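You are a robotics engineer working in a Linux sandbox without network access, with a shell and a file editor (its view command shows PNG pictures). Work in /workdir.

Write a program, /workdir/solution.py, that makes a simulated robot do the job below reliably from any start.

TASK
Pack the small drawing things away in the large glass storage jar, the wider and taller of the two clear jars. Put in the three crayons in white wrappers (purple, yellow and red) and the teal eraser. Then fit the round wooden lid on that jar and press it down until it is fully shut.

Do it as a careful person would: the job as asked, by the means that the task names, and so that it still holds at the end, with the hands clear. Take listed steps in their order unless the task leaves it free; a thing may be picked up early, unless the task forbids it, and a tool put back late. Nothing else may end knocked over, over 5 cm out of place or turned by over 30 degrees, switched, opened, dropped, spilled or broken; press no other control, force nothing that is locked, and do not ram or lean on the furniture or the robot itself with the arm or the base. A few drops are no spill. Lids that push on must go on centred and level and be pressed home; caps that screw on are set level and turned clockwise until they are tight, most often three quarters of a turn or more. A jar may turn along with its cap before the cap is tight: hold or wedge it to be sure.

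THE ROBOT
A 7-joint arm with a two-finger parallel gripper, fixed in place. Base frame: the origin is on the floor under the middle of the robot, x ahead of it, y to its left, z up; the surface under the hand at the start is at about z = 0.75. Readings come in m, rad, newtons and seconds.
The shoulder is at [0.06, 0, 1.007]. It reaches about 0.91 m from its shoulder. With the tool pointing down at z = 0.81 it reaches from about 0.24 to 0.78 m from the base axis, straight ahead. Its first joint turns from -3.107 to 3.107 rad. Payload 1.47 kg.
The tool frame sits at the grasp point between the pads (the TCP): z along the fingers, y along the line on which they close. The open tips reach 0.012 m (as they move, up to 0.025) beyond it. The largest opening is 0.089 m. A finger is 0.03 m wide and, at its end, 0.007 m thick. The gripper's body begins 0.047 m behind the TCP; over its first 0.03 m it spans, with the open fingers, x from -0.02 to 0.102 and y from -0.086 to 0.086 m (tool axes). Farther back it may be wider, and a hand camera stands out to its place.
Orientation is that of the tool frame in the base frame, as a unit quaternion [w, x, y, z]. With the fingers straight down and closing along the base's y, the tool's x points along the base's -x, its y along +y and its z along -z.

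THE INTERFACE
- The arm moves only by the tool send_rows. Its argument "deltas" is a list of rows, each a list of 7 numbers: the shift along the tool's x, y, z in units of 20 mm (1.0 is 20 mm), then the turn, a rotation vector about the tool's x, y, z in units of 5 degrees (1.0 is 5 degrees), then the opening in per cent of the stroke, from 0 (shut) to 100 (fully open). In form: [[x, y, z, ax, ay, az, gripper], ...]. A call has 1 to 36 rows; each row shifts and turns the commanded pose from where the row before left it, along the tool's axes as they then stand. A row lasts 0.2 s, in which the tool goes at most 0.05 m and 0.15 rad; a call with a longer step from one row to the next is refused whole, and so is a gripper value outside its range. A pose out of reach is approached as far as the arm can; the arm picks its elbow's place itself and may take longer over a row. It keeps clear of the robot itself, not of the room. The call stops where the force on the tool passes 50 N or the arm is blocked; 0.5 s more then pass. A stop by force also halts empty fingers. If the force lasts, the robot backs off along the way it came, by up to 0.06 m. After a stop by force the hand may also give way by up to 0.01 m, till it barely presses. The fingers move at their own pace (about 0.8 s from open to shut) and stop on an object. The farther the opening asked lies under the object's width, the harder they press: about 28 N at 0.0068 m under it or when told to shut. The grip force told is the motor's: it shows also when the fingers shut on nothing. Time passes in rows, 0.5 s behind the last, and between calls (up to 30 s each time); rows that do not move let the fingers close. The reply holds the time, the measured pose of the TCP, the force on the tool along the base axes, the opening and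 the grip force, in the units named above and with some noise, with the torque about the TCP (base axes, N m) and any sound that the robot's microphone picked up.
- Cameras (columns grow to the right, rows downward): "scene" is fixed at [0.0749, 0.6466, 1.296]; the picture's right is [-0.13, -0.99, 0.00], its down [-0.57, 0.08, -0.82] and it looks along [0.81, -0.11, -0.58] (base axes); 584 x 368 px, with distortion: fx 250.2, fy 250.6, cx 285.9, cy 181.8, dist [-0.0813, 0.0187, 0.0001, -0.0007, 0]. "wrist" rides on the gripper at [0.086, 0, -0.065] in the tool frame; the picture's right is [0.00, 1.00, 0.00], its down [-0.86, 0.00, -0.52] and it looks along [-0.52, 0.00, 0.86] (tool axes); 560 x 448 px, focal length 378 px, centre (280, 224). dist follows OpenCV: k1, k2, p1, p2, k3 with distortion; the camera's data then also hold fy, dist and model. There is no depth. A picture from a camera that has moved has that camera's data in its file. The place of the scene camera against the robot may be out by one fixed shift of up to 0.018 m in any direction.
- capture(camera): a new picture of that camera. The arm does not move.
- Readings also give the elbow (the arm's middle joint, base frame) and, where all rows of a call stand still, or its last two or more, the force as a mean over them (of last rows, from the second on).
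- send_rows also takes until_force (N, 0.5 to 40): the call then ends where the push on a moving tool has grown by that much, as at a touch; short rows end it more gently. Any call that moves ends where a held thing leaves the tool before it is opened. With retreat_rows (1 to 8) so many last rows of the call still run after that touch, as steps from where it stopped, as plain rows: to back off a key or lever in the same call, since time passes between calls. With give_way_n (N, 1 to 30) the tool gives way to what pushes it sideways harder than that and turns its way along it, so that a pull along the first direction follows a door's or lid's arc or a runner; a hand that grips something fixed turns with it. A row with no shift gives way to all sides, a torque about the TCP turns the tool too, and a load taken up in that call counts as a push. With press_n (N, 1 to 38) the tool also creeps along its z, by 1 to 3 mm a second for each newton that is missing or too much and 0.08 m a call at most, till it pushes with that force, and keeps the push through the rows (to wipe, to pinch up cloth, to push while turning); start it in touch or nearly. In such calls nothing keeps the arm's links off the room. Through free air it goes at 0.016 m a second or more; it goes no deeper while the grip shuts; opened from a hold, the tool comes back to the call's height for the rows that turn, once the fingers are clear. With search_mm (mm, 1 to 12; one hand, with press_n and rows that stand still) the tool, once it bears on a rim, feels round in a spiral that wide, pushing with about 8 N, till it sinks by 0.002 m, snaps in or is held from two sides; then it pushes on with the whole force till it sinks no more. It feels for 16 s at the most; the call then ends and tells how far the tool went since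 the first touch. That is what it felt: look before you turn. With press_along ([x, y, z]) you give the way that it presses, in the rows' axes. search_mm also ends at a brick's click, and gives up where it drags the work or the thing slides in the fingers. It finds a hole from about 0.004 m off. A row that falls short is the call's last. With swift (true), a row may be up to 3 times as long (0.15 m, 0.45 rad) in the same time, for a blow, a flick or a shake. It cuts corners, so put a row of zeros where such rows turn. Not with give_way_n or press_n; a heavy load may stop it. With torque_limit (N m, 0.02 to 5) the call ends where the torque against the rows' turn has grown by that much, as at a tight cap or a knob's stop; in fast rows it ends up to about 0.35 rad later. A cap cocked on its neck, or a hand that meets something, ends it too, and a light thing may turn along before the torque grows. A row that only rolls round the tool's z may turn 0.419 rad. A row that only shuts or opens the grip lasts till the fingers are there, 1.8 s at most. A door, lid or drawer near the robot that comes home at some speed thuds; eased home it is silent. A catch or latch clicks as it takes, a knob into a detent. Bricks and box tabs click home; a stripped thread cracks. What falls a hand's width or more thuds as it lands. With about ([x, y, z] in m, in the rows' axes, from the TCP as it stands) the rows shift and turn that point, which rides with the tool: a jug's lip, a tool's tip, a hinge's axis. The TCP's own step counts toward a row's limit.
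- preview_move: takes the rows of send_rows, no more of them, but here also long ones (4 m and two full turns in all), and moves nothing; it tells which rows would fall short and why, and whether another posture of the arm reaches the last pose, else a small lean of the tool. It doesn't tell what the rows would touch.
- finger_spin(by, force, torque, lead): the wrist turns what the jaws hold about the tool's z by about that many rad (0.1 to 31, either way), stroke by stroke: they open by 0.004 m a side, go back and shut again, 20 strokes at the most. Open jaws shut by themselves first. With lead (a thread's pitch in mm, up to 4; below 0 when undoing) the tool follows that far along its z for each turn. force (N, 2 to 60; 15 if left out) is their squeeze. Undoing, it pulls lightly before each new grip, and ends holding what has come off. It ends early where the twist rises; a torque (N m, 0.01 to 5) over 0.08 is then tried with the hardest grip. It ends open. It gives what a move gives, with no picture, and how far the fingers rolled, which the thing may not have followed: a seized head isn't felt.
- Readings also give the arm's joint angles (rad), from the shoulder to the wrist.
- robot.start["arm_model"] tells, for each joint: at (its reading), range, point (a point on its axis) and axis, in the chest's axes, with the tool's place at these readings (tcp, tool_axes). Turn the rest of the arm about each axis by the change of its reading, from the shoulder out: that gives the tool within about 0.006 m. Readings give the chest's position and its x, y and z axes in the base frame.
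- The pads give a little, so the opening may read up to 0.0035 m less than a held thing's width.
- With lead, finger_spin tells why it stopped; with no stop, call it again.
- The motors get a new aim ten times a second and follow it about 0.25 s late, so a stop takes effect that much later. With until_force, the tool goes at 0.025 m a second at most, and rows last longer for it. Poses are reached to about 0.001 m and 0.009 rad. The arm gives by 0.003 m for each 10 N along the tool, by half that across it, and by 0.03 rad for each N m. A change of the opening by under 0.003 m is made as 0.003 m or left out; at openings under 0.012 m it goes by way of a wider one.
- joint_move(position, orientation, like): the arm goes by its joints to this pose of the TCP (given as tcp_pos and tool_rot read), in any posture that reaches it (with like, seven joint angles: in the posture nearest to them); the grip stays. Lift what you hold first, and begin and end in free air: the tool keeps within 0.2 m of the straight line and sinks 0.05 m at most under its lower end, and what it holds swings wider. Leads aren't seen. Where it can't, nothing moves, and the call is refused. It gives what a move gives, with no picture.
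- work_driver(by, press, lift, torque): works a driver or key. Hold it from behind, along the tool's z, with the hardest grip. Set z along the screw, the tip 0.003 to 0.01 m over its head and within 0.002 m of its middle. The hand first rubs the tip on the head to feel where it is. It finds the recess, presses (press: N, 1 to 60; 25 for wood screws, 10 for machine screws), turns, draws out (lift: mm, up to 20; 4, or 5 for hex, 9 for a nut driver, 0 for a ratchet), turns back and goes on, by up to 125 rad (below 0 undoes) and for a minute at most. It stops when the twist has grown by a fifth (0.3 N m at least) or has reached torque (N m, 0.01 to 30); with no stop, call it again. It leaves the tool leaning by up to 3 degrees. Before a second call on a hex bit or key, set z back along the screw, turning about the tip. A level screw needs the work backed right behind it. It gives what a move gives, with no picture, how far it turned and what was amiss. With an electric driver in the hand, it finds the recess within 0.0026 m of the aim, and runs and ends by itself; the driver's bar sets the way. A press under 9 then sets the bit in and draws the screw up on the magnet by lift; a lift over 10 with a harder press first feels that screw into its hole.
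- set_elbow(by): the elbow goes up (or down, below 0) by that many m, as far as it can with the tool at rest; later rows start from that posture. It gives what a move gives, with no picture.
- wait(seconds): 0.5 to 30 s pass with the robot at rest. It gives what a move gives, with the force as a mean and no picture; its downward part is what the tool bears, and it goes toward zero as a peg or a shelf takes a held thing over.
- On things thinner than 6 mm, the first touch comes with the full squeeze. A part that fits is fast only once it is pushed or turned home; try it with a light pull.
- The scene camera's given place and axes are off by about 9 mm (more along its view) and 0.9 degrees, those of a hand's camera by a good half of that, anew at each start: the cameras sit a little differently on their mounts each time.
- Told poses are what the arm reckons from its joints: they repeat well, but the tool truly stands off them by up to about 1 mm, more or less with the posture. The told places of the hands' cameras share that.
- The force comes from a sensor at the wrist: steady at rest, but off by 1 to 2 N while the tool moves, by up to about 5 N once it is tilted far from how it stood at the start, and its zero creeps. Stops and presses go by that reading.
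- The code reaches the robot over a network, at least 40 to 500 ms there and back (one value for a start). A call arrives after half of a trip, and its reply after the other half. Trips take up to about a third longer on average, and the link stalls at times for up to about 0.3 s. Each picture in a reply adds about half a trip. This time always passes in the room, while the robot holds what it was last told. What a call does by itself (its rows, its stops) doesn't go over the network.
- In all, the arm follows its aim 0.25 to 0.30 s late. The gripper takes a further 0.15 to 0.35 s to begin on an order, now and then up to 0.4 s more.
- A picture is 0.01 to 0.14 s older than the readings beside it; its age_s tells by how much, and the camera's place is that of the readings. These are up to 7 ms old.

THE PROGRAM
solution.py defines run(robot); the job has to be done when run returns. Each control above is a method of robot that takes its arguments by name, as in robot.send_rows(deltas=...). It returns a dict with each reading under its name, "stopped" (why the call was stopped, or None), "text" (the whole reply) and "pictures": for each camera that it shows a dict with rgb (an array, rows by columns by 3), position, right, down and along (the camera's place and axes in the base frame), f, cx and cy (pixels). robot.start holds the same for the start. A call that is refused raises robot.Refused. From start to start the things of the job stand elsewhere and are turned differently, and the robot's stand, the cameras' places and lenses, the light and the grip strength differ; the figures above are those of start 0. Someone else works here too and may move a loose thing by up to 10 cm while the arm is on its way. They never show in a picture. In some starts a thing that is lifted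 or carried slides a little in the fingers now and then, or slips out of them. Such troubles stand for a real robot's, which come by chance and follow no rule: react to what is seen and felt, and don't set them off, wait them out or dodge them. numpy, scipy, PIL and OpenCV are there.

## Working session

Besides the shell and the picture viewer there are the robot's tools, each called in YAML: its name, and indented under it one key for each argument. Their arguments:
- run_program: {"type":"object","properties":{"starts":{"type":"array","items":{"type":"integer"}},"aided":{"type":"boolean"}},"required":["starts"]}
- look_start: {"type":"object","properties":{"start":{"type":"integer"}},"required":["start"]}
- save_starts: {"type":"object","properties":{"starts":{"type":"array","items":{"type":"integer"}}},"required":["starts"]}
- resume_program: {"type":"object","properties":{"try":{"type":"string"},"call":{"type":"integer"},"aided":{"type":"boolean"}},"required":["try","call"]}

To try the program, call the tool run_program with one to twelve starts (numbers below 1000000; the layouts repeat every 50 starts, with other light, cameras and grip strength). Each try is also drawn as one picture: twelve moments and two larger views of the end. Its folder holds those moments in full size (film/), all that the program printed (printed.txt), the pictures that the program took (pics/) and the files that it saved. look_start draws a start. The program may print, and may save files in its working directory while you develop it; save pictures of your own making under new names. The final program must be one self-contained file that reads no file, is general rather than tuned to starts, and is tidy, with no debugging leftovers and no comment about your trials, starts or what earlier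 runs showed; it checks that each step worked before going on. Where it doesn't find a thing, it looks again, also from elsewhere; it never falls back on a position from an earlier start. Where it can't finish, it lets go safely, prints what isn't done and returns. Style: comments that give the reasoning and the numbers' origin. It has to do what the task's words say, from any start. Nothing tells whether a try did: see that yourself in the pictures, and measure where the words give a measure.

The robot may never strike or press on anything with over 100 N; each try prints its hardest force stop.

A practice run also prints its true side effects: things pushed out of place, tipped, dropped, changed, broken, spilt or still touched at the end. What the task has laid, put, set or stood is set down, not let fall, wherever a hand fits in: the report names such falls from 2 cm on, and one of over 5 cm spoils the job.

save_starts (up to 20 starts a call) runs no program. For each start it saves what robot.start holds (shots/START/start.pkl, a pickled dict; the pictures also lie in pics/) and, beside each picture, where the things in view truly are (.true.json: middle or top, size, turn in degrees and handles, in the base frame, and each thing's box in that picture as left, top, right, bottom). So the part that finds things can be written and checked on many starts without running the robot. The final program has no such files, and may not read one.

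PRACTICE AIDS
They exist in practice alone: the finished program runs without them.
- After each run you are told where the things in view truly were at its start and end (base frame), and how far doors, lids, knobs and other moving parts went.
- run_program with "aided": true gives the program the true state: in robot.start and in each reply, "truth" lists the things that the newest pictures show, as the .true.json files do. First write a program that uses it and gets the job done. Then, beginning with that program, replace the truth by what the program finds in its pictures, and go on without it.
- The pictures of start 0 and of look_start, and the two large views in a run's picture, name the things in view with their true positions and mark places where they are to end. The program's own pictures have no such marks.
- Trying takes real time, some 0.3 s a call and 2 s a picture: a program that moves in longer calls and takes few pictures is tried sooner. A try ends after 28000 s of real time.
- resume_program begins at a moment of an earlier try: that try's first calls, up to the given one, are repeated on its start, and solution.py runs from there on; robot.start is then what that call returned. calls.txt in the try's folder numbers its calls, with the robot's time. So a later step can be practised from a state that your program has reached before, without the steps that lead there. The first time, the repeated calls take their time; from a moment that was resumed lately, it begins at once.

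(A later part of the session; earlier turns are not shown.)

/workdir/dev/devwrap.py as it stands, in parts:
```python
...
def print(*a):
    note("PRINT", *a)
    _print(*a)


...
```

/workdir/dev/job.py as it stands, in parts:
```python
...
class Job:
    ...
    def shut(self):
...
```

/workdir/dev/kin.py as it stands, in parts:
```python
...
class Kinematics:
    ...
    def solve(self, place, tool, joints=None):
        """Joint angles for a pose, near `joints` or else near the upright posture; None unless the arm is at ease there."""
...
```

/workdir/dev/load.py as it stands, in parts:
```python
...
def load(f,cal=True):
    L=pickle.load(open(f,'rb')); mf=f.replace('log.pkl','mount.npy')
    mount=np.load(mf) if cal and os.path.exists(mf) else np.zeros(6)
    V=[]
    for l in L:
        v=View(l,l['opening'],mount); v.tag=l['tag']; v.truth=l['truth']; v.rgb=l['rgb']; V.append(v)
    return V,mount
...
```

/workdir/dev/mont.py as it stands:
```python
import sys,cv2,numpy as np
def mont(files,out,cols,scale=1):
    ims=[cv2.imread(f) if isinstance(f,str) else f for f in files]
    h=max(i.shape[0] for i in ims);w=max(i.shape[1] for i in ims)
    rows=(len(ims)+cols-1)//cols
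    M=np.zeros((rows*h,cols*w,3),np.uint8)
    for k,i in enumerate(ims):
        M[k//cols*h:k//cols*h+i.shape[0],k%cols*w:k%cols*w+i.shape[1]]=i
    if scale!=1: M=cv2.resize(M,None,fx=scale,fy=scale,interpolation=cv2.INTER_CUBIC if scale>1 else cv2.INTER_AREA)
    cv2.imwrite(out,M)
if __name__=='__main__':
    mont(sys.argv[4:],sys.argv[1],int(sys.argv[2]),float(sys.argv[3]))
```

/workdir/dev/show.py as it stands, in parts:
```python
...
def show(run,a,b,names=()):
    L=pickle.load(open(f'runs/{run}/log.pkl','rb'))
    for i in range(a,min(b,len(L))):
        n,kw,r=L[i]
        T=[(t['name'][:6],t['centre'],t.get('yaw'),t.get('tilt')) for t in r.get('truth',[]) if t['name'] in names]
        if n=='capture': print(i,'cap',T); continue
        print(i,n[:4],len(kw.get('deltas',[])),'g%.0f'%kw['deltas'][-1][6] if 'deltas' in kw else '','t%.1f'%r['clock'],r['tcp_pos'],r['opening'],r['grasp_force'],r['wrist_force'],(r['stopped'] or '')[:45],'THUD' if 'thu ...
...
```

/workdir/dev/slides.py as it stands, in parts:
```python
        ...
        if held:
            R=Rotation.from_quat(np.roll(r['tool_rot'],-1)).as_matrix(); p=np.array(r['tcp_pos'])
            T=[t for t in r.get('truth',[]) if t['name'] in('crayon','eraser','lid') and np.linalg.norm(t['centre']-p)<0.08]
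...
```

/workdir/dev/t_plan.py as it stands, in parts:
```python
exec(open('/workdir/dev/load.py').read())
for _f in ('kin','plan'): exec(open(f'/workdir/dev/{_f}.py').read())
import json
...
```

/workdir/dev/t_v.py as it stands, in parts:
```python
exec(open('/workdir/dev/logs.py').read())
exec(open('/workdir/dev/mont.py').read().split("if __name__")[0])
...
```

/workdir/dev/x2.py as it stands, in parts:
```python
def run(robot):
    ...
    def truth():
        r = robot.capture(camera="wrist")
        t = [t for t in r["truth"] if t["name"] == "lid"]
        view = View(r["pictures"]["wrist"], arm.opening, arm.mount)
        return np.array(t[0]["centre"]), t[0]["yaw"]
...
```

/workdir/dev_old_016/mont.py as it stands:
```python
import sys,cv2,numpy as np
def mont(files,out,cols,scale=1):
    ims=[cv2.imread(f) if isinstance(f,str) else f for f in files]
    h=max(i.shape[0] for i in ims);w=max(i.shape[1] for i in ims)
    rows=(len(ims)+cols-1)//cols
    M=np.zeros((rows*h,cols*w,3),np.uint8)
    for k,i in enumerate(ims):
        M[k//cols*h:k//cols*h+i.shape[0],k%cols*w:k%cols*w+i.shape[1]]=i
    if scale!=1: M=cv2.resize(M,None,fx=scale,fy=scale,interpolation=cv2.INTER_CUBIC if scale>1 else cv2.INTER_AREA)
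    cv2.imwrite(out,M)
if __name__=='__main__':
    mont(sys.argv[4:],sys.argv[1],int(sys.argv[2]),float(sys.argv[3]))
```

```bash
cd /workdir && cp -r dev dev_old_020 && cat > dev/geo.py <<'EOF'
"""Packs three crayons and an eraser into the large glass jar, fits its wooden lid and presses it shut.

Everything is found with the wrist camera, whose mount is first calibrated on the table's paint stains.
The small things are taken by one end with a leaning hand, so that they hang down when the hand is
turned over the jar, and are let go as deep inside as the hand fits.
The lid (0.100 m across) is wider than the jaws open (0.089 m). So it is slid part way over the table's
edge, taken by its faces, laid on the jar far side first, and pressed home with shut fingers.

Lengths are in m, angles in rad and forces in N, in the base frame, unless said otherwise.
A pose is a pair (place of the TCP, matrix whose columns are the tool's axes).
"""
import collections
import functools
import itertools

import cv2
import numpy as np
from scipy.optimize import least_squares, minimize
from scipy.spatial.transform import Rotation

# From the robot's description.
TABLE = 0.75
STROKE = 0.089
FINGER = 0.015      # half a finger's width
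REACH = 0.92
CAMERA_PLACE = np.array([0.086, 0.0, -0.065])
CAMERA_AXES = np.array([[0.0, 1.0, 0.0], [-0.8552, 0.0, -0.5182], [-0.5182, 0.0, 0.8552]]).T

# The things' sizes. The lid is a wooden flange as wide as the jar, on a plug with a grey gasket.
JAR_RADIUS, JAR_HEIGHT, JAR_WALL = 0.050, 0.164, 0.003
LID_RADIUS, PLUG_RADIUS, FLANGE, PLUG = 0.050, 0.0455, 0.015, 0.010
LID_HEIGHT = FLANGE + PLUG
RIM = TABLE + JAR_HEIGHT
Item = collections.namedtuple("Item", "colour name length width height")
ITEMS = [Item("purple", "purple crayon", 0.092, 0.008, 0.008), Item("yellow", "yellow crayon", 0.092, 0.008, 0.008),
         Item("red", "red crayon", 0.092, 0.008, 0.008), Item("teal", "teal eraser", 0.062, 0.022, 0.012)]

# The things' colours as log(red / green) and log(blue / green), less the same of the table top.
# Such ratios do not change with the light's strength or the camera's colour cast.
COLOURS = {"purple": (0.21, 0.41), "red": (0.69, 0.0), "yellow": (0.15, -0.51), "teal": (-0.58, 0.06),
           "wood": (0.20, -0.38)}
WHITE = np.array([0.04, 0.0])

UP = np.array([0.0, 0.0, 1.0])


class Trouble(Exception):
    """A step went wrong in a way that a fresh attempt may mend."""


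def unit(vector):
    return np.asarray(vector, float) / np.linalg.norm(vector)


def turn(rotation_vector):
    return Rotation.from_rotvec(np.asarray(rotation_vector, float)).as_matrix()


def level(angle):
    """The level unit vector(s) at this angle from the base's x."""
    return np.stack([np.cos(angle), np.sin(angle), np.zeros_like(angle, dtype=float)], -1)


def angle_of(vector):
    return np.arctan2(vector[1], vector[0])


def wrap(angle):
    return (angle + np.pi) % (2 * np.pi) - np.pi


def at_height(place, z):
    return np.r_[place[:2], z]


def apart(a, b):
    """The distance between places as seen from above."""
    return np.linalg.norm(a[..., :2] - b[..., :2], axis=-1)


def tip_reach(opening):
    """How far the finger tips stand out beyond the TCP: 0.012 m open, 0.025 m shut, on an arc."""
    return 0.025 - 0.013 * (opening / STROKE) ** 2
EOF
cat > dev/view.py <<'EOF'
# ---------------------------------------------------------------- pictures

def sample(image, pixels):
    """Bilinear samples of an image at an array of (column, row) places; 0 outside it."""
    flat = np.asarray(pixels, np.float32).reshape(-1, 2)
    padded = np.zeros((-(-len(flat) // 1024) * 1024, 2), np.float32)     # remap takes no very long rows
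    padded[:len(flat)] = flat
    out = cv2.remap(image, padded.reshape(-1, 1024, 2), None, cv2.INTER_LINEAR, borderMode=cv2.BORDER_CONSTANT)
    return out.reshape(len(padded), -1)[:len(flat)].reshape(pixels.shape[:-1] + image.shape[2:])


class Camera:
    """What all views of the wrist camera share, learnt from the first ones."""

    def __init__(self):
        self.mount = np.zeros(6)    # the error of its told pose: a shift and a rotation vector in its own axes
        self.cast = None            # the table top's colour ratios


class View:
    """A picture of the wrist camera. `tone` holds for each pixel the log of the brightness and the two
    colour ratios, all less the table's; `free` is 0 where the fingers or their load hide the scene."""

    def __init__(self, picture, opening, camera):
        self.camera = camera
        self.told_place = np.array(picture["position"], float)
        self.told_axes = Rotation.from_matrix(np.c_[picture["right"], picture["down"], picture["along"]]).as_matrix()
        self.f, self.centre = picture["f"], np.array([picture["cx"] - 0.5, picture["cy"] - 0.5])

        self.log = np.log(picture["rgb"].astype(np.float32) + 8)    # the 8 keeps the grain of dark pixels small
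        red, green, blue = np.moveaxis(cv2.GaussianBlur(self.log, (0, 0), 0.7), -1, 0)
        tone = np.dstack([(red + green + blue) / 3, red - green, blue - green])
        table = np.median(tone[tone[..., 0] > np.percentile(tone[..., 0], 75) - 0.5], 0)    # most of the bright part
        if camera.cast is None:
            camera.cast = table[1:]
        self.tone = tone - np.r_[table[0], camera.cast].astype(np.float32)

        self.free = np.zeros(self.log.shape[:2], np.float32)
        self.free[3:-3, 3:-3] = 1
        for side in (-1, 1):
            finger = np.array([[x, side * (opening / 2 + y), tip_reach(opening) + z] for x in (-0.017, 0.017)
                               for y, z in ((-0.003, 0.002), (0.010, 0.002), (-0.003, -0.055), (0.03, -0.055))])
            self.hide(self.told_place + (finger - CAMERA_PLACE) @ CAMERA_AXES @ self.told_axes.T)

    @property
    def place(self):
        return self.told_place + self.told_axes @ self.camera.mount[:3]

    @property
    def axes(self):
        return self.told_axes @ turn(self.camera.mount[3:])

    def project(self, points):
        local = (points - self.place) @ self.axes
        return self.f * local[..., :2] / np.maximum(local[..., 2:], 1e-3) + self.centre

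    def on_plane(self, pixels, z):
        """Where the rays of these pixels meet the level plane at z."""
        flat = (pixels - self.centre) / self.f
        rays = np.concatenate([flat, np.ones_like(flat[..., :1])], -1) @ self.axes.T
        return self.place + rays * ((z - self.place[2]) / np.minimum(rays[..., 2:], -1e-3))

    def at(self, image, points):
        """The values of an image of this view where these points show."""
        return sample(image, self.project(points))

    def sees(self, points):
        return self.at(self.free, points) > 0.99

    def hide(self, points):
        """Leaves out what a convex body with these corners covers."""
        cv2.fillConvexPoly(self.free, cv2.convexHull(np.round(self.project(points)).astype(np.int32)), 0)

    def likeness(self, colour):
        """For each pixel, 0 to 1: how fully it shows this colour. Very dark pixels have no sure colour."""
        wanted = np.array(COLOURS[colour], np.float32)
        share = self.tone[..., 1:] @ wanted / (wanted @ wanted)
        stray = np.abs(self.tone[..., 1:] @ (wanted[::-1] * np.float32([1, -1]))) / (wanted @ wanted)
        lit = np.clip((self.tone[..., 0] + 1.7) / 0.4, 0, 1)
        return np.clip(share, 0, 1) * np.exp(-(stray / 0.35) ** 2) * lit * self.free

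    def clutter(self, points):
        """The share, 0 to 1, of these points of the table that does not look bare. Pale stains and
        shadows count little; the mat, tools and the like count fully."""
        tone = self.at(self.tone, at_table(points))
        odd = np.maximum(np.linalg.norm(tone[..., 1:], axis=-1) / 0.15, -tone[..., 0] / 0.5)
        return np.mean(np.clip(odd - 1, 0, 1) * self.sees(at_table(points)))

    def drops(self, image, points, across, span):
        """On a line through each point, `span` either way along `across`: where the image falls most
        steeply, and by how much it falls from end to end (0 if the line is not all in view)."""
        offsets = np.linspace(-span, span, 41)
        lines = points[:, None] + across[:, None] * offsets[:, None]
        profile = self.at(image, lines)
        slope = profile[:, :-4] - profile[:, 4:]
        weights = np.clip(slope - 0.5 * slope.max(1, keepdims=True), 0, None) + 1e-9
        depth = (profile[:, :8].mean(1) - profile[:, -8:].mean(1)) * self.sees(lines).all(1)
        return weights @ offsets[2:-2] / weights.sum(1), depth


def at_table(points):
    return points * [1, 1, 0] + TABLE * UP


def table_map(view, step, margin):
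    """The fine detail of the table top as seen from above, `step` m a cell, to 0.4 m round the camera.
    Also gives the cells that have `margin` cells of bright table all round them, and each cell's place."""
    low, high = np.round((view.place[:2] - 0.4) / step), np.round((view.place[:2] + 0.4) / step)
    x, y = np.meshgrid(np.arange(low[0], high[0]) * step, np.arange(low[1], high[1]) * step)
    cells = np.stack([x, y, np.full_like(x, TABLE)], -1)
    pixels = view.project(cells)
    colours = sample(view.log, pixels)
    usable = ((sample(view.free, pixels) > 0.99) & (apart(cells, view.place) < 0.4)
              & (colours.mean(-1) > np.percentile(view.log.mean(-1), 75) - 0.9))
    usable = cv2.erode(usable.astype(np.uint8), np.ones((2 * margin + 1,) * 2), borderValue=0) > 0
    return cv2.GaussianBlur(colours, (0, 0), 1.0) - cv2.GaussianBlur(colours, (0, 0), 5), usable, cells


def peak_of(fit):
    """The (column, row) of a correlation's peak to a fraction of a cell; None if it is weak or a ridge."""
    _, best, _, (u, v) = cv2.minMaxLoc(fit)
    if best < 0.6 or not (0 < u < fit.shape[1] - 1 and 0 < v < fit.shape[0] - 1):
        return None
    patch = fit[v - 1:v + 2, u - 1:u + 2].astype(float)
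    slope = np.array([patch[1, 2] - patch[1, 0], patch[2, 1] - patch[0, 1]]) / 2
    cross = (patch[2, 2] + patch[0, 0] - patch[0, 2] - patch[2, 0]) / 4
    bend = -np.array([[patch[1, 2] + patch[1, 0] - 2 * best, cross], [cross, patch[2, 1] + patch[0, 1] - 2 * best]])
    return None if np.linalg.eigvalsh(bend)[0] < 0.04 else np.array([u, v]) + np.linalg.solve(bend, slope)


def table_matches(views):
    """For pairs of views, the pixels at which they show the same patches of the table's stains."""
    # Patches of 33 mm are sought 18 mm round: twice what the mount's told error does at 0.45 m.
    step, half, slack = 0.001, 16, 18
    maps = [(view, *table_map(view, step, half + 4)) for view in views]
    for (a, detail_a, usable_a, cells_a), (b, detail_b, usable_b, cells_b) in itertools.combinations(maps, 2):
        di, dj = np.round((cells_a[0, 0, :2] - cells_b[0, 0, :2]) / step).astype(int)
        here, there = [], []
        for j, i in np.argwhere(usable_a[::28, ::28]) * 28:
            m, n, r = j + dj, i + di, half + slack
            if not (r <= m < usable_b.shape[0] - r and r <= n < usable_b.shape[1] - r and usable_b[m, n]):
                continue
            patch = detail_a[j - half:j + half + 1, i - half:i + half + 1]
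            peak = peak_of(cv2.matchTemplate(detail_b[m - r:m + r + 1, n - r:n + r + 1], patch, cv2.TM_CCOEFF_NORMED))
            if peak is not None:
                here.append(cells_a[j, i])
                there.append(cells_b[m, n] + np.r_[(peak - slack) * step, 0])
        if here:
            yield a, a.project(np.array(here)), b, b.project(np.array(there))


def calibrate(camera, views):
    """Sets the camera's mount so that the stains fall on the same places of the table from every view."""
    matches = list(table_matches(views))
    if not matches:
        return
    spread = np.array([0.005] * 3 + [0.009] * 3)    # the mount's error, as the robot's description gives it

    def misfit(trial, scale):
        camera.mount = trial * spread
        gaps = [(a.on_plane(in_a, TABLE) - b.on_plane(in_b, TABLE))[:, :2].ravel() for a, in_a, b, in_b in matches]
        return np.r_[np.concatenate(gaps) / scale, 0.5 * trial]

    # Ever narrower robust fits shed the matches on things that stand above the table.
    trial = camera.mount / spread
    for scale in (0.003, 0.001, 0.0004):
        trial = least_squares(misfit, trial, loss="cauchy", args=(scale,)).x
    camera.mount = trial * spread
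    note("cal", len(matches), np.median(np.abs(misfit(trial, 1)[:-6])), camera.mount)
EOF
cat > dev/jar.py <<'EOF'
# ---------------------------------------------------------------- finding the jar
# Clear glass shows only as faint steps in brightness along its outline. So the outline of a cylinder of
# the large jar's size is laid into the views at many places; the small jar does not fit it.

def jar_outline(view, centres, n):
    """Pixels on the outline of a jar at each of `centres`, in four parts of n: its two sides and the near
    arcs of its foot and its rim. Also gives the normals toward the brighter side, where less glass
    is in the way: outside the jar, and through its mouth."""
    towards = view.place[:2] - centres[:, :2]
    bearing = np.arctan2(towards[:, 1], towards[:, 0])[:, None]
    graze = np.arccos(np.clip(JAR_RADIUS / np.linalg.norm(towards, axis=1), 0, 0.9))[:, None]
    sweep, flat = np.linspace(-1, 1, n), np.zeros(n)
    out = level(bearing + graze * np.r_[flat - 1, flat + 1, 0.8 * sweep, 0.8 * sweep])
    height = JAR_HEIGHT * np.r_[0.52 + 0.42 * sweep, 0.52 + 0.42 * sweep, flat + 0.001, flat + 1]
    radius = JAR_RADIUS - np.r_[flat, flat, flat + 0.001, flat + JAR_WALL]     # the foot is rounded
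    points = centres[:, None] + radius[:, None] * out + height[:, None] * UP
    along = np.where(np.arange(4 * n)[:, None] < 2 * n, UP, np.cross(UP, out))
    brighter = out * np.r_[np.ones(3 * n), -np.ones(n)][:, None]
    pixels = view.project(points)
    tangent = view.project(points + 0.001 * along) - pixels
    normal = tangent[..., ::-1] * [1, -1] / (np.linalg.norm(tangent, axis=-1, keepdims=True) + 1e-9)
    normal *= np.sign(np.sum(normal * (view.project(points + 0.001 * brighter) - pixels), -1, keepdims=True))
    return pixels, normal


def slope_field(view, blur):
    """For each pixel the slope of the log brightness, and whether glass could show there (not on the dark floor)."""
    grey = cv2.GaussianBlur(view.log.mean(-1), (0, 0), blur)
    lit = cv2.erode(grey, np.ones((5, 5))) > np.percentile(grey, 75) - 1.2
    return np.dstack([cv2.Sobel(grey, cv2.CV_32F, 1, 0) / 8, cv2.Sobel(grey, cv2.CV_32F, 0, 1) / 8, view.free * lit])


def outline_fit(views, fields, centres, n, floor=0.008):
    """For a jar at each of `centres`: how much of its outline the views bear out, and how much they show.
    A slope counts by its direction alone once it is well over `floor` (the grain), so that the strong
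    edges of other things weigh no more than the glass's faint ones."""
    parts = np.repeat([1, 1, 0.7, 0.5], n) / n      # the arcs are less distinct than the sides
    votes = shown = 0
    for view, field in zip(views, fields):
        pixels, normal = jar_outline(view, centres, n)
        values = sample(field, pixels)
        slope, weight = values[..., :2], values[..., 2]
        agreement = np.sum(slope * normal, -1) ** 3 / (np.sum(slope ** 2, -1) + floor ** 2) ** 1.5
        votes, shown = votes + (agreement * weight) @ parts, shown + weight @ parts
    return votes, shown


def disc(centre, radius, step):
    """A level grid of points within `radius` of `centre`."""
    ticks = np.arange(-radius, radius + 1e-6, step)
    points = centre + np.stack([*np.meshgrid(ticks, ticks), np.zeros((len(ticks),) * 2)], -1).reshape(-1, 3)
    return points[apart(points, centre) <= radius + 1e-6]


def search_jar(views, centres):
    """The likeliest of these places for the jar, refined; the share of its outline that fits there;
    and how much of the outline shows (3.2 for each view that has all of it)."""
    fields = [slope_field(view, 1.8) for view in views]
    votes, shown = np.concatenate([outline_fit(views, fields, part, 12)
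                                   for part in np.array_split(centres, 1 + len(centres) // 4000)], 1)
    centre = centres[np.argmax(votes / np.sqrt(shown + 2))]     # a scrap of outline may fit by chance
    for blur, floor in ((2.0, 0.008), (1.0, 0.03)):
        centre = refine_jar(views, [slope_field(view, blur) for view in views], centre, floor)
    votes, shown = outline_fit(views, fields, centre[None], 40)
    return centre, votes[0] / max(shown[0], 1e-6), shown[0]


def refine_jar(views, fields, centre, floor):
    def misfit(shift_mm):
        return -outline_fit(views, fields, centre[None] + np.r_[shift_mm, 0] / 1000, 40, floor)[0][0]

    options = {"initial_simplex": [[0, 0], [2, 0], [0, 2]], "xatol": 0.03, "fatol": 1}
    return centre + np.r_[minimize(misfit, [0, 0], method="Nelder-Mead", options=options).x, 0] / 1000


def jar_match(view, centre):
    """The share of the jar's outline that fits within 4 mm of `centre`, and how much of it shows."""
    votes, shown = outline_fit([view], [slope_field(view, 1.8)], disc(centre, 0.004, 0.001), 24)
    return np.max(votes / np.maximum(shown, 0.3)), shown.mean()


def through_jar(view, jar, points):
    """Which points of the table this view has behind or under the jar's lower half, where its contents lie."""
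    rise = (view.place - points) / (view.place[2] - TABLE)
    return np.min([apart(points + height * rise, jar) for height in np.linspace(0, 0.08, 9)], 0) < JAR_RADIUS
EOF
cat > dev/items.py <<'EOF'
# ---------------------------------------------------------------- finding the crayons and the eraser
# The table is full of stains in their colours, so each is known by its whole pattern, not by colour alone.

Sighting = collections.namedtuple("Sighting", "sure item lie view")     # lie: x, y, yaw
SURE = 0.58     # the things score 0.65 to 1; paint tubes and stains stay under 0.55


def probe(view, image, lies, z, xs, ys):
    """Samples of an image on a grid (xs along, ys across, in mm) laid at each (x, y, yaw) of `lies`."""
    along = level(lies[:, 2])[:, None, None]
    grid = along * np.array(xs)[:, None] + np.cross(UP, along) * np.array(ys)[:, None, None]
    return view.at(image, np.c_[lies[:, :2], np.full(len(lies), z)][:, None, None] + grid / 1000)


def crayon_cues(view, paint, lies, item):
    """A crayon runs from -46 to 46 mm: coloured butt to -41, white wrapper to 28 (printed in the
    middle), coloured point. Each cue is about 1 where a crayon lies so, and about 0 where none does."""
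    z = TABLE + 0.6 * item.height
    tone = probe(view, view.tone, lies, z, (-37, -31, -25, 10, 17, 24), (-2, 0, 2, -6.5, 6.5))
    wrapper = tone[:, :3].mean(1)
    ridge = np.clip((wrapper[:, None, :, 0] - tone[:, 3:, :, 0]) / 0.25, -1, 1.3).reshape(-1, 4, 3).mean(2)
    white = np.exp(-(np.linalg.norm(wrapper[..., 1:] - WHITE, axis=-1) / 0.12) ** 2).mean(1)
    point = probe(view, paint, lies, z, (30.5, 33, 36, 39), (-1, 1)).mean((1, 2))
    butt = probe(view, paint, lies, z, (-44.5, -43), (-1.5, 1.5)).mean((1, 2))
    beside = probe(view, paint, lies, z, (33, 38, 43), (-6.5, 6.5)).mean((1, 2))
    bright = np.minimum(1, 1.3 + np.median(wrapper[..., 0], axis=1))
    return np.c_[ridge, white, point / 0.8, 0.35 + butt, 1.2 - beside, bright]


def eraser_cues(view, paint, lies, item):
    """The eraser runs from -31 to 31 mm: teal sleeve to 7 (printed along the middle), then bare white
    rubber, which differs from the table mainly by the shadow round it."""
    top, half = TABLE + item.height, 500 * item.width

    def outside(image, xs, ys):
        # The outline is the top's edge on the far side and the foot's on the near side.
        return np.minimum(probe(view, image, lies, top, xs, ys), probe(view, image, lies, TABLE, xs, ys))

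    sleeve, rubber, inner, outer = (-27, -20, -12, -4, 4), (12, 20, 27), (2 - half, half - 2), (-2 - half, half + 2)
    teal = probe(view, paint, lies, top, sleeve, inner).mean(2) / 0.8
    beside = outside(paint, sleeve, outer).mean((1, 2))
    ends = np.maximum(outside(paint, (-33,), inner), probe(view, paint, lies, top, (10,), inner)).mean((1, 2))
    tone = probe(view, view.tone, lies, top, rubber, (3 - half, half - 3))
    white = np.exp(-(np.linalg.norm(tone[..., 1:] - WHITE, axis=-1) / 0.15) ** 2).mean((1, 2))
    ridge = np.clip((tone[..., 0] - outside(view.tone, rubber, outer)[..., 0]) / 0.2, -1, 1).mean((1, 2))
    return np.c_[teal, 1 - beside, 1 - ends, white, 0.3 + 0.7 * ridge]


def spine(item, lie, n=9):
    """Points along the middle line of an item's top."""
    return at_height(lie, TABLE + item.height) + np.linspace(-0.5, 0.5, n)[:, None] * item.length * level(lie[2])


def fit_item(view, item):
    """The likeliest lie of an item on the table, as a Sighting that is as sure as its weakest cue."""
    # The search starts from spots of the item's colour, of size `spot`, which lie `lever` ahead of its middle.
    cues, lever, spot = (eraser_cues, -0.012, 0.005) if item.colour == "teal" else (crayon_cues, 0.034, 0.0015)
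    paint = view.likeness(item.colour)

    def merit(lies):
        values = cues(view, paint, lies, item)
        return values.mean(1) + 0.5 * values.min(1)

    width = spot * view.f / (view.place[2] - TABLE)
    spots = cv2.GaussianBlur(paint, (0, 0), width) - cv2.GaussianBlur(paint, (0, 0), 3 * width)
    pixels = np.argwhere(spots > 0.12)[np.argsort(-spots[spots > 0.12]), ::-1]
    seeds = view.on_plane(pixels.astype(float), TABLE + item.height)
    seeds = seeds[np.sort(np.unique(np.round(seeds[:, :2] / 0.0025), axis=0, return_index=True)[1])]
    seeds = seeds[np.linalg.norm(seeds[:, :2], axis=1) < REACH][:500]
    if not len(seeds):
        return Sighting(0.0, item, None, view)

    # Each seed is tried at 90 yaws, and the dozen best climb in ever finer steps.
    yaws = np.tile(np.radians(np.arange(0, 360, 4.0)), len(seeds))
    lies = np.c_[(np.repeat(seeds, 90, 0) - lever * level(yaws))[:, :2], yaws]
    rough = merit(lies).reshape(-1, 90)
    steps = np.array(list(itertools.product((0, -1, 1), repeat=3))) * [0.001, 0.001, 0.03]
    found = []
    for seed in np.argsort(-rough.max(1))[:12]:
        lie = lies[seed * 90 + rough[seed].argmax()]
        for size in (2, 2, 1, 1, 1, 0.5, 0.5, 0.25, 0.25):
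            lie = lie + size * steps[merit(lie + size * steps).argmax()]
        found.append(lie)
    best = found[merit(np.array(found)).argmax()]
    return Sighting(float(cues(view, paint, best[None], item).min()), item, best, view)


def find_item(view, item):
    """An item as it lies flat or, where that does not fit, on its narrow side, as an eraser may after a fall."""
    seen = fit_item(view, item)
    if seen.sure < SURE and item.width != item.height:
        upright = fit_item(view, item._replace(width=item.height, height=item.width))
        if upright.sure > seen.sure and view.sees(spine(upright.item, upright.lie)).all():
            return upright
    return seen


def colour_gained(before, after, jar, colour):
    """The area, in mm2, over which a colour has turned up on the jar's floor between two views from one pose."""
    gained = after.likeness(colour) - cv2.dilate(before.likeness(colour), np.ones((5, 5))) > 0.3
    floor = disc(jar + 0.01 * UP, JAR_RADIUS + 0.01, 0.001)     # a little wider, for what leans on the wall
    return after.at((gained * before.free).astype(np.float32), floor).sum()
EOF
cat > dev/lid.py <<'EOF'
# ---------------------------------------------------------------- finding the lid and the table's edge

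def wood_in(view):
    return np.clip(view.likeness("wood") / 0.75, 0, 1)      # the lid's grain varies by a quarter


def fit_lid(view, top):
    """Refines a guess, good to 12 mm, at the middle of a level lid's top. Gives it and the share of
    the lid's outline that ends there within 1.2 mm, or (None, 0) if under a quarter of it shows."""
    wood, out = wood_in(view), level(np.radians(np.arange(0, 360, 5.0)))
    for span in (0.012, 0.006, 0.004):
        # Where the flank shows, the outline is the flange's lower edge.
        points = top + LID_RADIUS * out
        points -= FLANGE * UP * (np.sum((view.place - points) * out, -1, keepdims=True) > 0)
        offset, depth = view.drops(wood, points, out, span)
        spokes, offset = out[depth > 0.4, :2], offset[depth > 0.4]
        if len(spokes) < len(out) / 4:
            return None, 0.0
        fit = least_squares(lambda mm, a, b: a @ mm - 1000 * b, np.zeros(2), loss="cauchy", args=(spokes, offset))
        top = top + np.r_[fit.x, 0] / 1000
    return top, np.sum(np.abs(fit.fun) < 1.2) / len(out)


def find_lid(view, z):
    """Seeks a level lid whose top is at z: a disc of wood with none just outside. Gives what fit_lid gives."""
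    wood = wood_in(view)
    seeds = view.on_plane(np.argwhere(cv2.erode(wood, np.ones((15, 15)))[::4, ::4] > 0.7)[:, ::-1] * 4.0, z)
    if not len(seeds):
        return None, 0.0
    spokes = level(np.radians(np.arange(0, 360, 15.0)))
    inner, outer = (view.at(wood, seeds[:, None] + (LID_RADIUS + step) * spokes) for step in (-0.007, 0.012))
    return fit_lid(view, seeds[(inner * (1 - outer)).mean(1).argmax()])


def flange_side(view, pose, middle):
    """For a lid that is held by its faces with its `middle` there in the tool frame: +1 if its flange is
    toward the tool's +y, else -1. The gasket on the other side is grey."""
    place, tool = pose
    nearest = middle + PLUG_RADIUS * unit((CAMERA_PLACE - middle) * [1, 0, 1])
    band = np.linspace(PLUG / 2, PLUG, 6)[:, None] * [0, 1, 0]
    plus, minus = (view.at(wood_in(view), place + (nearest + sign * band) @ tool.T).mean() for sign in (1, -1))
    note("flange", plus, minus)
    return 1 if plus > minus else -1


def lid_in_jaws(view, pose, middle, side):
    """Measures the `middle` of a lid that is held by its faces, in the tool frame. The camera has it edge on,
    and the rays that graze the flange's two ends fix the circle. None if an end does not stand out."""
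    place, tool = pose
    eye = (view.place - place) @ tool * [1, 0, 1]
    distance = np.linalg.norm(middle - eye)
    toward = (middle - eye) / distance
    across = np.cross([0, 1, 0], toward)
    half = np.arcsin(LID_RADIUS / distance)
    band = side * np.array([0.001, 0.003, 0.005, 0.007])[:, None] * [0, 1, 0]     # clear of the flange's chamfer
    angles = []
    for end in (-1, 1):
        ray = np.cos(half) * toward + end * np.sin(half) * across
        out = end * np.cos(half) * across - np.sin(half) * toward
        length = distance * np.cos(half)
        offset, depth = view.drops(wood_in(view), place + (eye + length * ray + band) @ tool.T,
                                   np.tile(tool @ out, (len(band), 1)), 0.016)
        if depth.min() < 0.4 or np.ptp(offset) > 0.0015:
            return None
        angles.append(end * (half + np.arctan(offset.mean() / length)))
    aim, half = np.mean(angles), np.ptp(angles) / 2
    return eye + LID_RADIUS / np.sin(half) * (np.cos(aim) * toward + np.sin(aim) * across)


class Edge(collections.namedtuple("Edge", "point inward")):
    """The table's near edge: a point on it and the level direction from there onto the table."""

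    def inset(self, place):
        return (place - self.point) @ self.inward


def find_edge(view, place, bearing):
    """The straight line, on the robot's side of `place`, at which the bright table gives way to the dark
    floor; None if less than 0.1 m of it shows. `bearing` is that of `place` from the robot."""
    light = np.clip((view.tone[..., 0] + 1.0) / 0.7, 0, 1)      # the floor is at -1.3, shadows on the table at -0.3
    dark = (1 - light) * view.free
    marks = np.linspace(-0.2, 0.2, 41)[:, None]
    best, edge = 0, None
    for inward in level(bearing + np.radians(np.arange(-70, 71, 2.0))):
        feet = at_table(place) - np.arange(-0.02, 0.4, 0.004)[:, None] * inward
        lines = feet[:, None] + marks * np.cross(UP, inward)
        score = np.sum(view.at(light, lines + 0.005 * inward) * view.at(dark, lines - 0.005 * inward)
                       * view.at(dark, lines - 0.03 * inward), 1)
        if score.max() > best:
            best, edge = score.max(), Edge(feet[score.argmax()], inward)
    if best < 10:
        return None
    for span in (0.012, 0.006):
        along = np.cross(UP, edge.inward)
        offset, depth = view.drops(light, edge.point + marks * along, np.tile(-edge.inward, (len(marks), 1)), span)
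        if np.sum(depth > 0.5) < 10:
            return None
        terms = np.c_[np.ones(len(marks)), marks][depth > 0.5]
        shift, skew = least_squares(lambda mm, a, b: a @ mm - 1000 * b, np.zeros(2), loss="cauchy",
                                    args=(terms, offset[depth > 0.5])).x / 1000
        edge = Edge(edge.point - shift * edge.inward, unit(edge.inward + skew * along))
    return edge
EOF
cat > dev/logs.py <<'EOF'
import pickle,glob,re,time,sys,os
def note(*a): pass
for _f in ('geo','view','jar','items','lid','kin'): exec(open(f'/workdir/dev/{_f}.py').read())
np.set_printoptions(suppress=True,precision=4,linewidth=190)
def mount_of(run):
    m=np.zeros(6)
    for line in open(f'/workdir/runs/{run}/notes.txt'):
        if '] cal ' in line: m=np.array(line[line.rindex('[')+1:line.rindex(']')].split(),float)
    return m
def views(run,mount=None,only=None):
    """index -> View (with .truth, .rgb, .read, .pose)"""
    L=pickle.load(open(f'/workdir/runs/{run}/log.pkl','rb')); cam=Camera(); cam.mount=mount_of(run) if mount is None else mount
    out={}; last=L[0][2]
    for i,(n,kw,r) in enumerate(L):
        if 'opening' in r: last=r
        if 'wrist' in r.get('pictures',{}) and (only is None or i in only or not out):
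            v=View(r['pictures']['wrist'],last['opening'],cam); v.truth=r.get('truth',[]); v.rgb=r['pictures']['wrist']['rgb']; v.read=last; v.i=i; out[i]=v
            v.pose=(np.array(last['tcp_pos']),Rotation.from_quat(np.roll(last['tool_rot'],-1)).as_matrix())
    return out
def true(v,name): return [t for t in v.truth if t['name']==name]
EOF
cat > /tmp/t.py <<'EOF'
exec(open('/workdir/dev/logs.py').read())
V=level(np.pi/4)
for run in ('015_start0','016_start14','016_start16','016_start18','016_start19','016_start21'):
    Vs=views(run); lid0=None; out=[]
    t=time.time(); cam=Camera(); cam.cast=Vs[0].camera.cast; m0=Vs[0].camera.mount.copy(); c=Vs[0].camera; c.mount=np.zeros(6); calibrate(c,list(Vs.values())[:4]); calibrate(c,list(Vs.values())[:6]); print(run,c.mount-m0,time.time()-t)
    for v in Vs.values():
        L=true(v,'lid')
        if not L or v.place[2]<1.0: continue
        if lid0 is None: lid0=np.array(L[0]['centre'])
        if apart(v.place,lid0)>0.15: continue
        t=time.time(); e=find_edge(v,lid0,angle_of(lid0-[0.06,0,0])); t=time.time()-t
        c,s=find_lid(v,TABLE+LID_HEIGHT)
        out.append((v.i,round(1000*(v.place-lid0)@V),None if e is None else (round(1000*e.inset(lid0),1),round(np.degrees(angle_of(e.inward)),1)),None if c is None else round(1000*apart(c,np.array(L[0]['centre'])),1),round(s,2)))
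    print('  ',round(lid0@V,4),str(out[:7]).replace('np.float64',''),t)
Vs=views('019_start6')
for i in (21,24,27,30,33,36):
    v=Vs[i]; mid=np.array([0,0,0.0545]); s=flange_side(v,v.pose,mid)
    print(i,s,v.pose[1][2,1].round(2),lid_in_jaws(v,v.pose,mid,s),(np.array(true(v,'lid')[0]['centre'])-v.pose[0])@v.pose[1])
EOF
python3 /tmp/t.py
```

```text
015_start0 [-0.      0.     -0.     -0.      0.0001  0.    ] 2.402392625808716
   0.5402 [(9, -39, ((101.4), (45.6)), (1.6), (1.0)), (12, 10, None, (1.6), (0.97)), (33, 53, None, None, 0.0), (56, 53, None, None, 0.0), (108, -126, ((102.3), (46.4)), (1.2), (0.9)), (123, -133, ((102.7), (46.4)), (1.0), (0.93)), (134, -131, ((102.3), (46.3)), None, 0.0)] 0.0354917049407959
016_start14 [-0.      0.0001  0.      0.0001  0.0001  0.    ] 2.0633485317230225
   0.5402 [(9, -38, ((102.7), (45.9)), (1.0), (1.0)), (12, 12, ((100.9), (46.4)), (1.0), (1.0)), (31, 98, None, None, 0.0), (52, 98, None, (423.1), (0.11)), (75, 97, None, None, 0.0), (106, -21, ((101.9), (44.5)), (2.0), (1.0)), (171, -20, ((101.7), (44.5)), (1.7), (1.0))] 0.03697013854980469
016_start16 [ 0.0001  0.      0.     -0.0001 -0.0001 -0.0001] 2.534156084060669
   0.5402 [(9, -35, ((101.2), (45.6)), (0.5), (1.0)), (12, 58, ((97.3), (47.1)), None, 0.0), (32, 87, None, (528.3), (0.12)), (70, 88, None, (419.4), (0.15)), (121, -130, ((101.8), (46.3)), (0.6), (0.97)), (135, -32, ((100.8), (45.2)), (1.8), (1.0)), (151, -45, ((100.8), (45.2)), (1.9), (0.93))] 0.0365755558013916
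016_start18 [ 0.      0.0001  0.      0.0002 -0.0001  0.    ] 2.4597084522247314
   0.5402 [(9, -36, ((102.0), (45.6)), (2.2), (1.0)), (12, -87, ((100.1), (46.9)), (1.6), (0.82)), (102, -13, None, (1.5), (1.0)), (124, -124, ((102.2), (46.0)), (1.7), (0.99)), (138, -116, ((102.1), (46.2)), (2.0), (0.94)), (149, -116, ((101.9), (46.2)), None, 0.0)] 0.04028654098510742
016_start19 [ 0.     -0.     -0.      0.0001  0.      0.    ] 2.3529417514801025
   0.5395 [(9, -38, ((101.6), (44.8)), (1.1), (1.0)), (12, -90, ((100.1), (45.0)), (0.9), (1.0)), (19, 95, ((100.6), (44.3)), (1.1), (1.0)), (23, 95, None, (1.2), (1.0)), (32, 38, ((102.7), (45.4)), None, 0.0), (55, 38, ((102.6), (45.3)), None, 0.0), (76, 37, ((103.1), (45.4)), None, 0.0)] 0.042295217514038086
016_start21 [-0.     -0.     -0.     -0.0001  0.     -0.0001] 2.1061062812805176
   0.5402 [(9, -42, ((101.5), (45.6)), (1.1), (1.0)), (12, 26, ((98.9), (46.7)), (0.7), (0.6)), (87, -42, ((101.6), (45.5)), (0.9), (1.0)), (90, 26, ((98.4), (46.9)), (0.6), (0.6)), (105, -42, ((101.8), (45.6)), (1.0), (1.0)), (267, -132, ((102.1), (46.1)), (0.6), (1.0)), (281, -140, ((102.5), (46.0)), (0.2), (0.99))] 0.035196781158447266
21 1 1.0 None [0.0001 0.0002 0.055 ]
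24 1 1.0 None [0.0001 0.0003 0.0547]
27 1 1.0 None [ 0.0001 -0.0001  0.0549]
30 1 0.95 None [-0.      0.0005  0.0555]
33 1 0.95 None [ 0.0007 -0.      0.0555]
36 1 0.95 None [0.0002 0.0005 0.0555]
```

```bash
cd /workdir && cat > /tmp/t.py <<'EOF'
exec(open('/workdir/dev/logs.py').read())
exec(open('/workdir/dev/mont.py').read().split("if __name__")[0])
Vs=views('019_start6'); ims=[]
od=View.drops
def dr(self,*a):
    r=od(self,*a); print('   ',r); return r
View.drops=dr
for i in (24,27,33):
    v=Vs[i]; mid=np.array([0,0,0.0545])
    lid_in_jaws(v,v.pose,mid,1)
    print(v.tone[[130,200,300,390,410,100],295])
    ims.append(np.dstack([wood_in(v)*255,wood_in(v)*255,wood_in(v)*255+(1-v.free)*120]).clip(0,255).astype(np.uint8))
mont(ims,'v/a.png',3,0.7)
EOF
python3 /tmp/t.py
```

```text
    (array([0.0026, 0.0045, 0.0022, 0.0072]), array([0., 0., 0., 0.], dtype=float32))
[[ 0.113   0.1914 -0.388 ]
 [-0.0379  0.2337 -0.4555]
 [-0.2965  0.2443 -0.465 ]
 [-0.7405  0.1837 -0.3069]
 [-0.4666 -0.4468 -0.5787]
 [ 0.3377  0.0393 -0.0292]]
    (array([0.0021, 0.002 , 0.002 , 0.0022]), array([0., 0., 0., 0.], dtype=float32))
[[ 0.0461  0.1997 -0.4063]
 [-0.1008  0.2278 -0.4691]
 [-0.3409  0.2466 -0.4687]
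 [-0.9041  0.1947 -0.3092]
 [-0.0613  0.065  -0.0367]
 [ 0.1187  0.0449 -0.0282]]
    (array([0.0024, 0.0024, 0.0025, 0.0024]), array([0., 0., 0., 0.], dtype=float32))
[[-0.0982  0.1988 -0.3944]
 [-0.1295  0.2168 -0.4519]
 [-0.2814  0.2486 -0.4689]
 [-0.7737  0.2136 -0.3701]
 [-0.1137  0.0641 -0.0265]
 [-0.1982  0.0595 -0.0372]]
```

View /workdir/v/a.png

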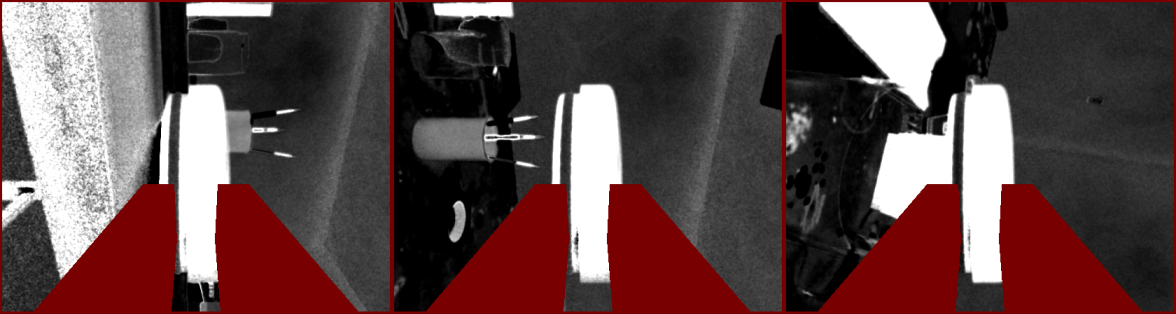

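```bash
cd /workdir && python3 - <<'EOF'
s=open('dev/lid.py').read()
a=s.index('def lid_in_jaws'); b=s.index('class Edge')
s=s[:a]+'''def lid_in_jaws(view, pose, side):
    """The middle of a lid that is held by its faces, in the tool frame. The camera has it edge on, and the
    two rays that graze the flange fix the circle. None if an end is hidden or has wood behind it."""
    place, tool = pose
    eye = (view.place - place) @ tool * [1, 0, 1]
    angles = np.radians(np.linspace(0, 62, 621))        # the picture's height, from the tool's z
    rays = np.c_[-np.sin(angles), 0 * angles, np.cos(angles)]
    wood, ends = wood_in(view), []
    for y in (0.001, 0.003, 0.005, 0.007):              # on the flange, clear of its chamfer
        points = place + (eye + 0.14 * rays + [0, side * y, 0]) @ tool.T    # 0.14 m: about as far as the ends
        bare = np.flatnonzero(view.at(wood, points) < 0.6)
        split = np.searchsorted(bare, len(angles) // 2)
        if not (0 < split < len(bare) and view.sees(points[bare[split - 1:split + 1]]).all()):
            return None
        ends.append(angles[bare[split - 1:split + 1]])
    aim, half = np.mean(ends), np.ptp(np.mean(ends, 0)) / 2
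    if np.ptp(ends, axis=0).max() > np.radians(0.5) or not 0.28 < half < 0.42:      # 0.18 to 0.12 m away
        return None
    return eye + LID_RADIUS / np.sin(half) * np.array([-np.sin(aim), 0, np.cos(aim)])


'''+s[b:]
open('dev/lid.py','w').write(s)
EOF
cat > /tmp/t.py <<'EOF'
exec(open('/workdir/dev/logs.py').read())
Vs=views('019_start6')
for i in (21,24,27,30,33,36):
    v=Vs[i]; mid=np.array([0,0,0.0545]); s=flange_side(v,v.pose,mid)
    print(i,s,lid_in_jaws(v,v.pose,s),(np.array(true(v,'lid')[0]['centre'])-v.pose[0])@v.pose[1])
for i in (3,10):
    v=Vs[i]; L=np.array(true(v,'lid')[0]['centre']); e=find_edge(v,L,0.2); c,s=find_lid(v,0.775); print(e.inset(c),np.degrees(angle_of(e.inward)),c-L,s)
EOF
python3 /tmp/t.py
```

```text
21 1 None [0.0001 0.0002 0.055 ]
24 1 None [0.0001 0.0003 0.0547]
27 1 [0.0009 0.     0.0512] [ 0.0001 -0.0001  0.0549]
30 1 [0.0019 0.     0.0505] [-0.      0.0005  0.0555]
33 1 [0.0016 0.     0.0504] [ 0.0007 -0.      0.0555]
36 1 [0.0017 0.     0.0507] [0.0002 0.0005 0.0555]
0.10384797610512324 45.01107709251725 [-0.0036  0.0026  0.012 ] 0.9722222222222222
0.020309604816755856 45.41503650569483 [-0.0019  0.0013  0.012 ] 0.4444444444444444
```

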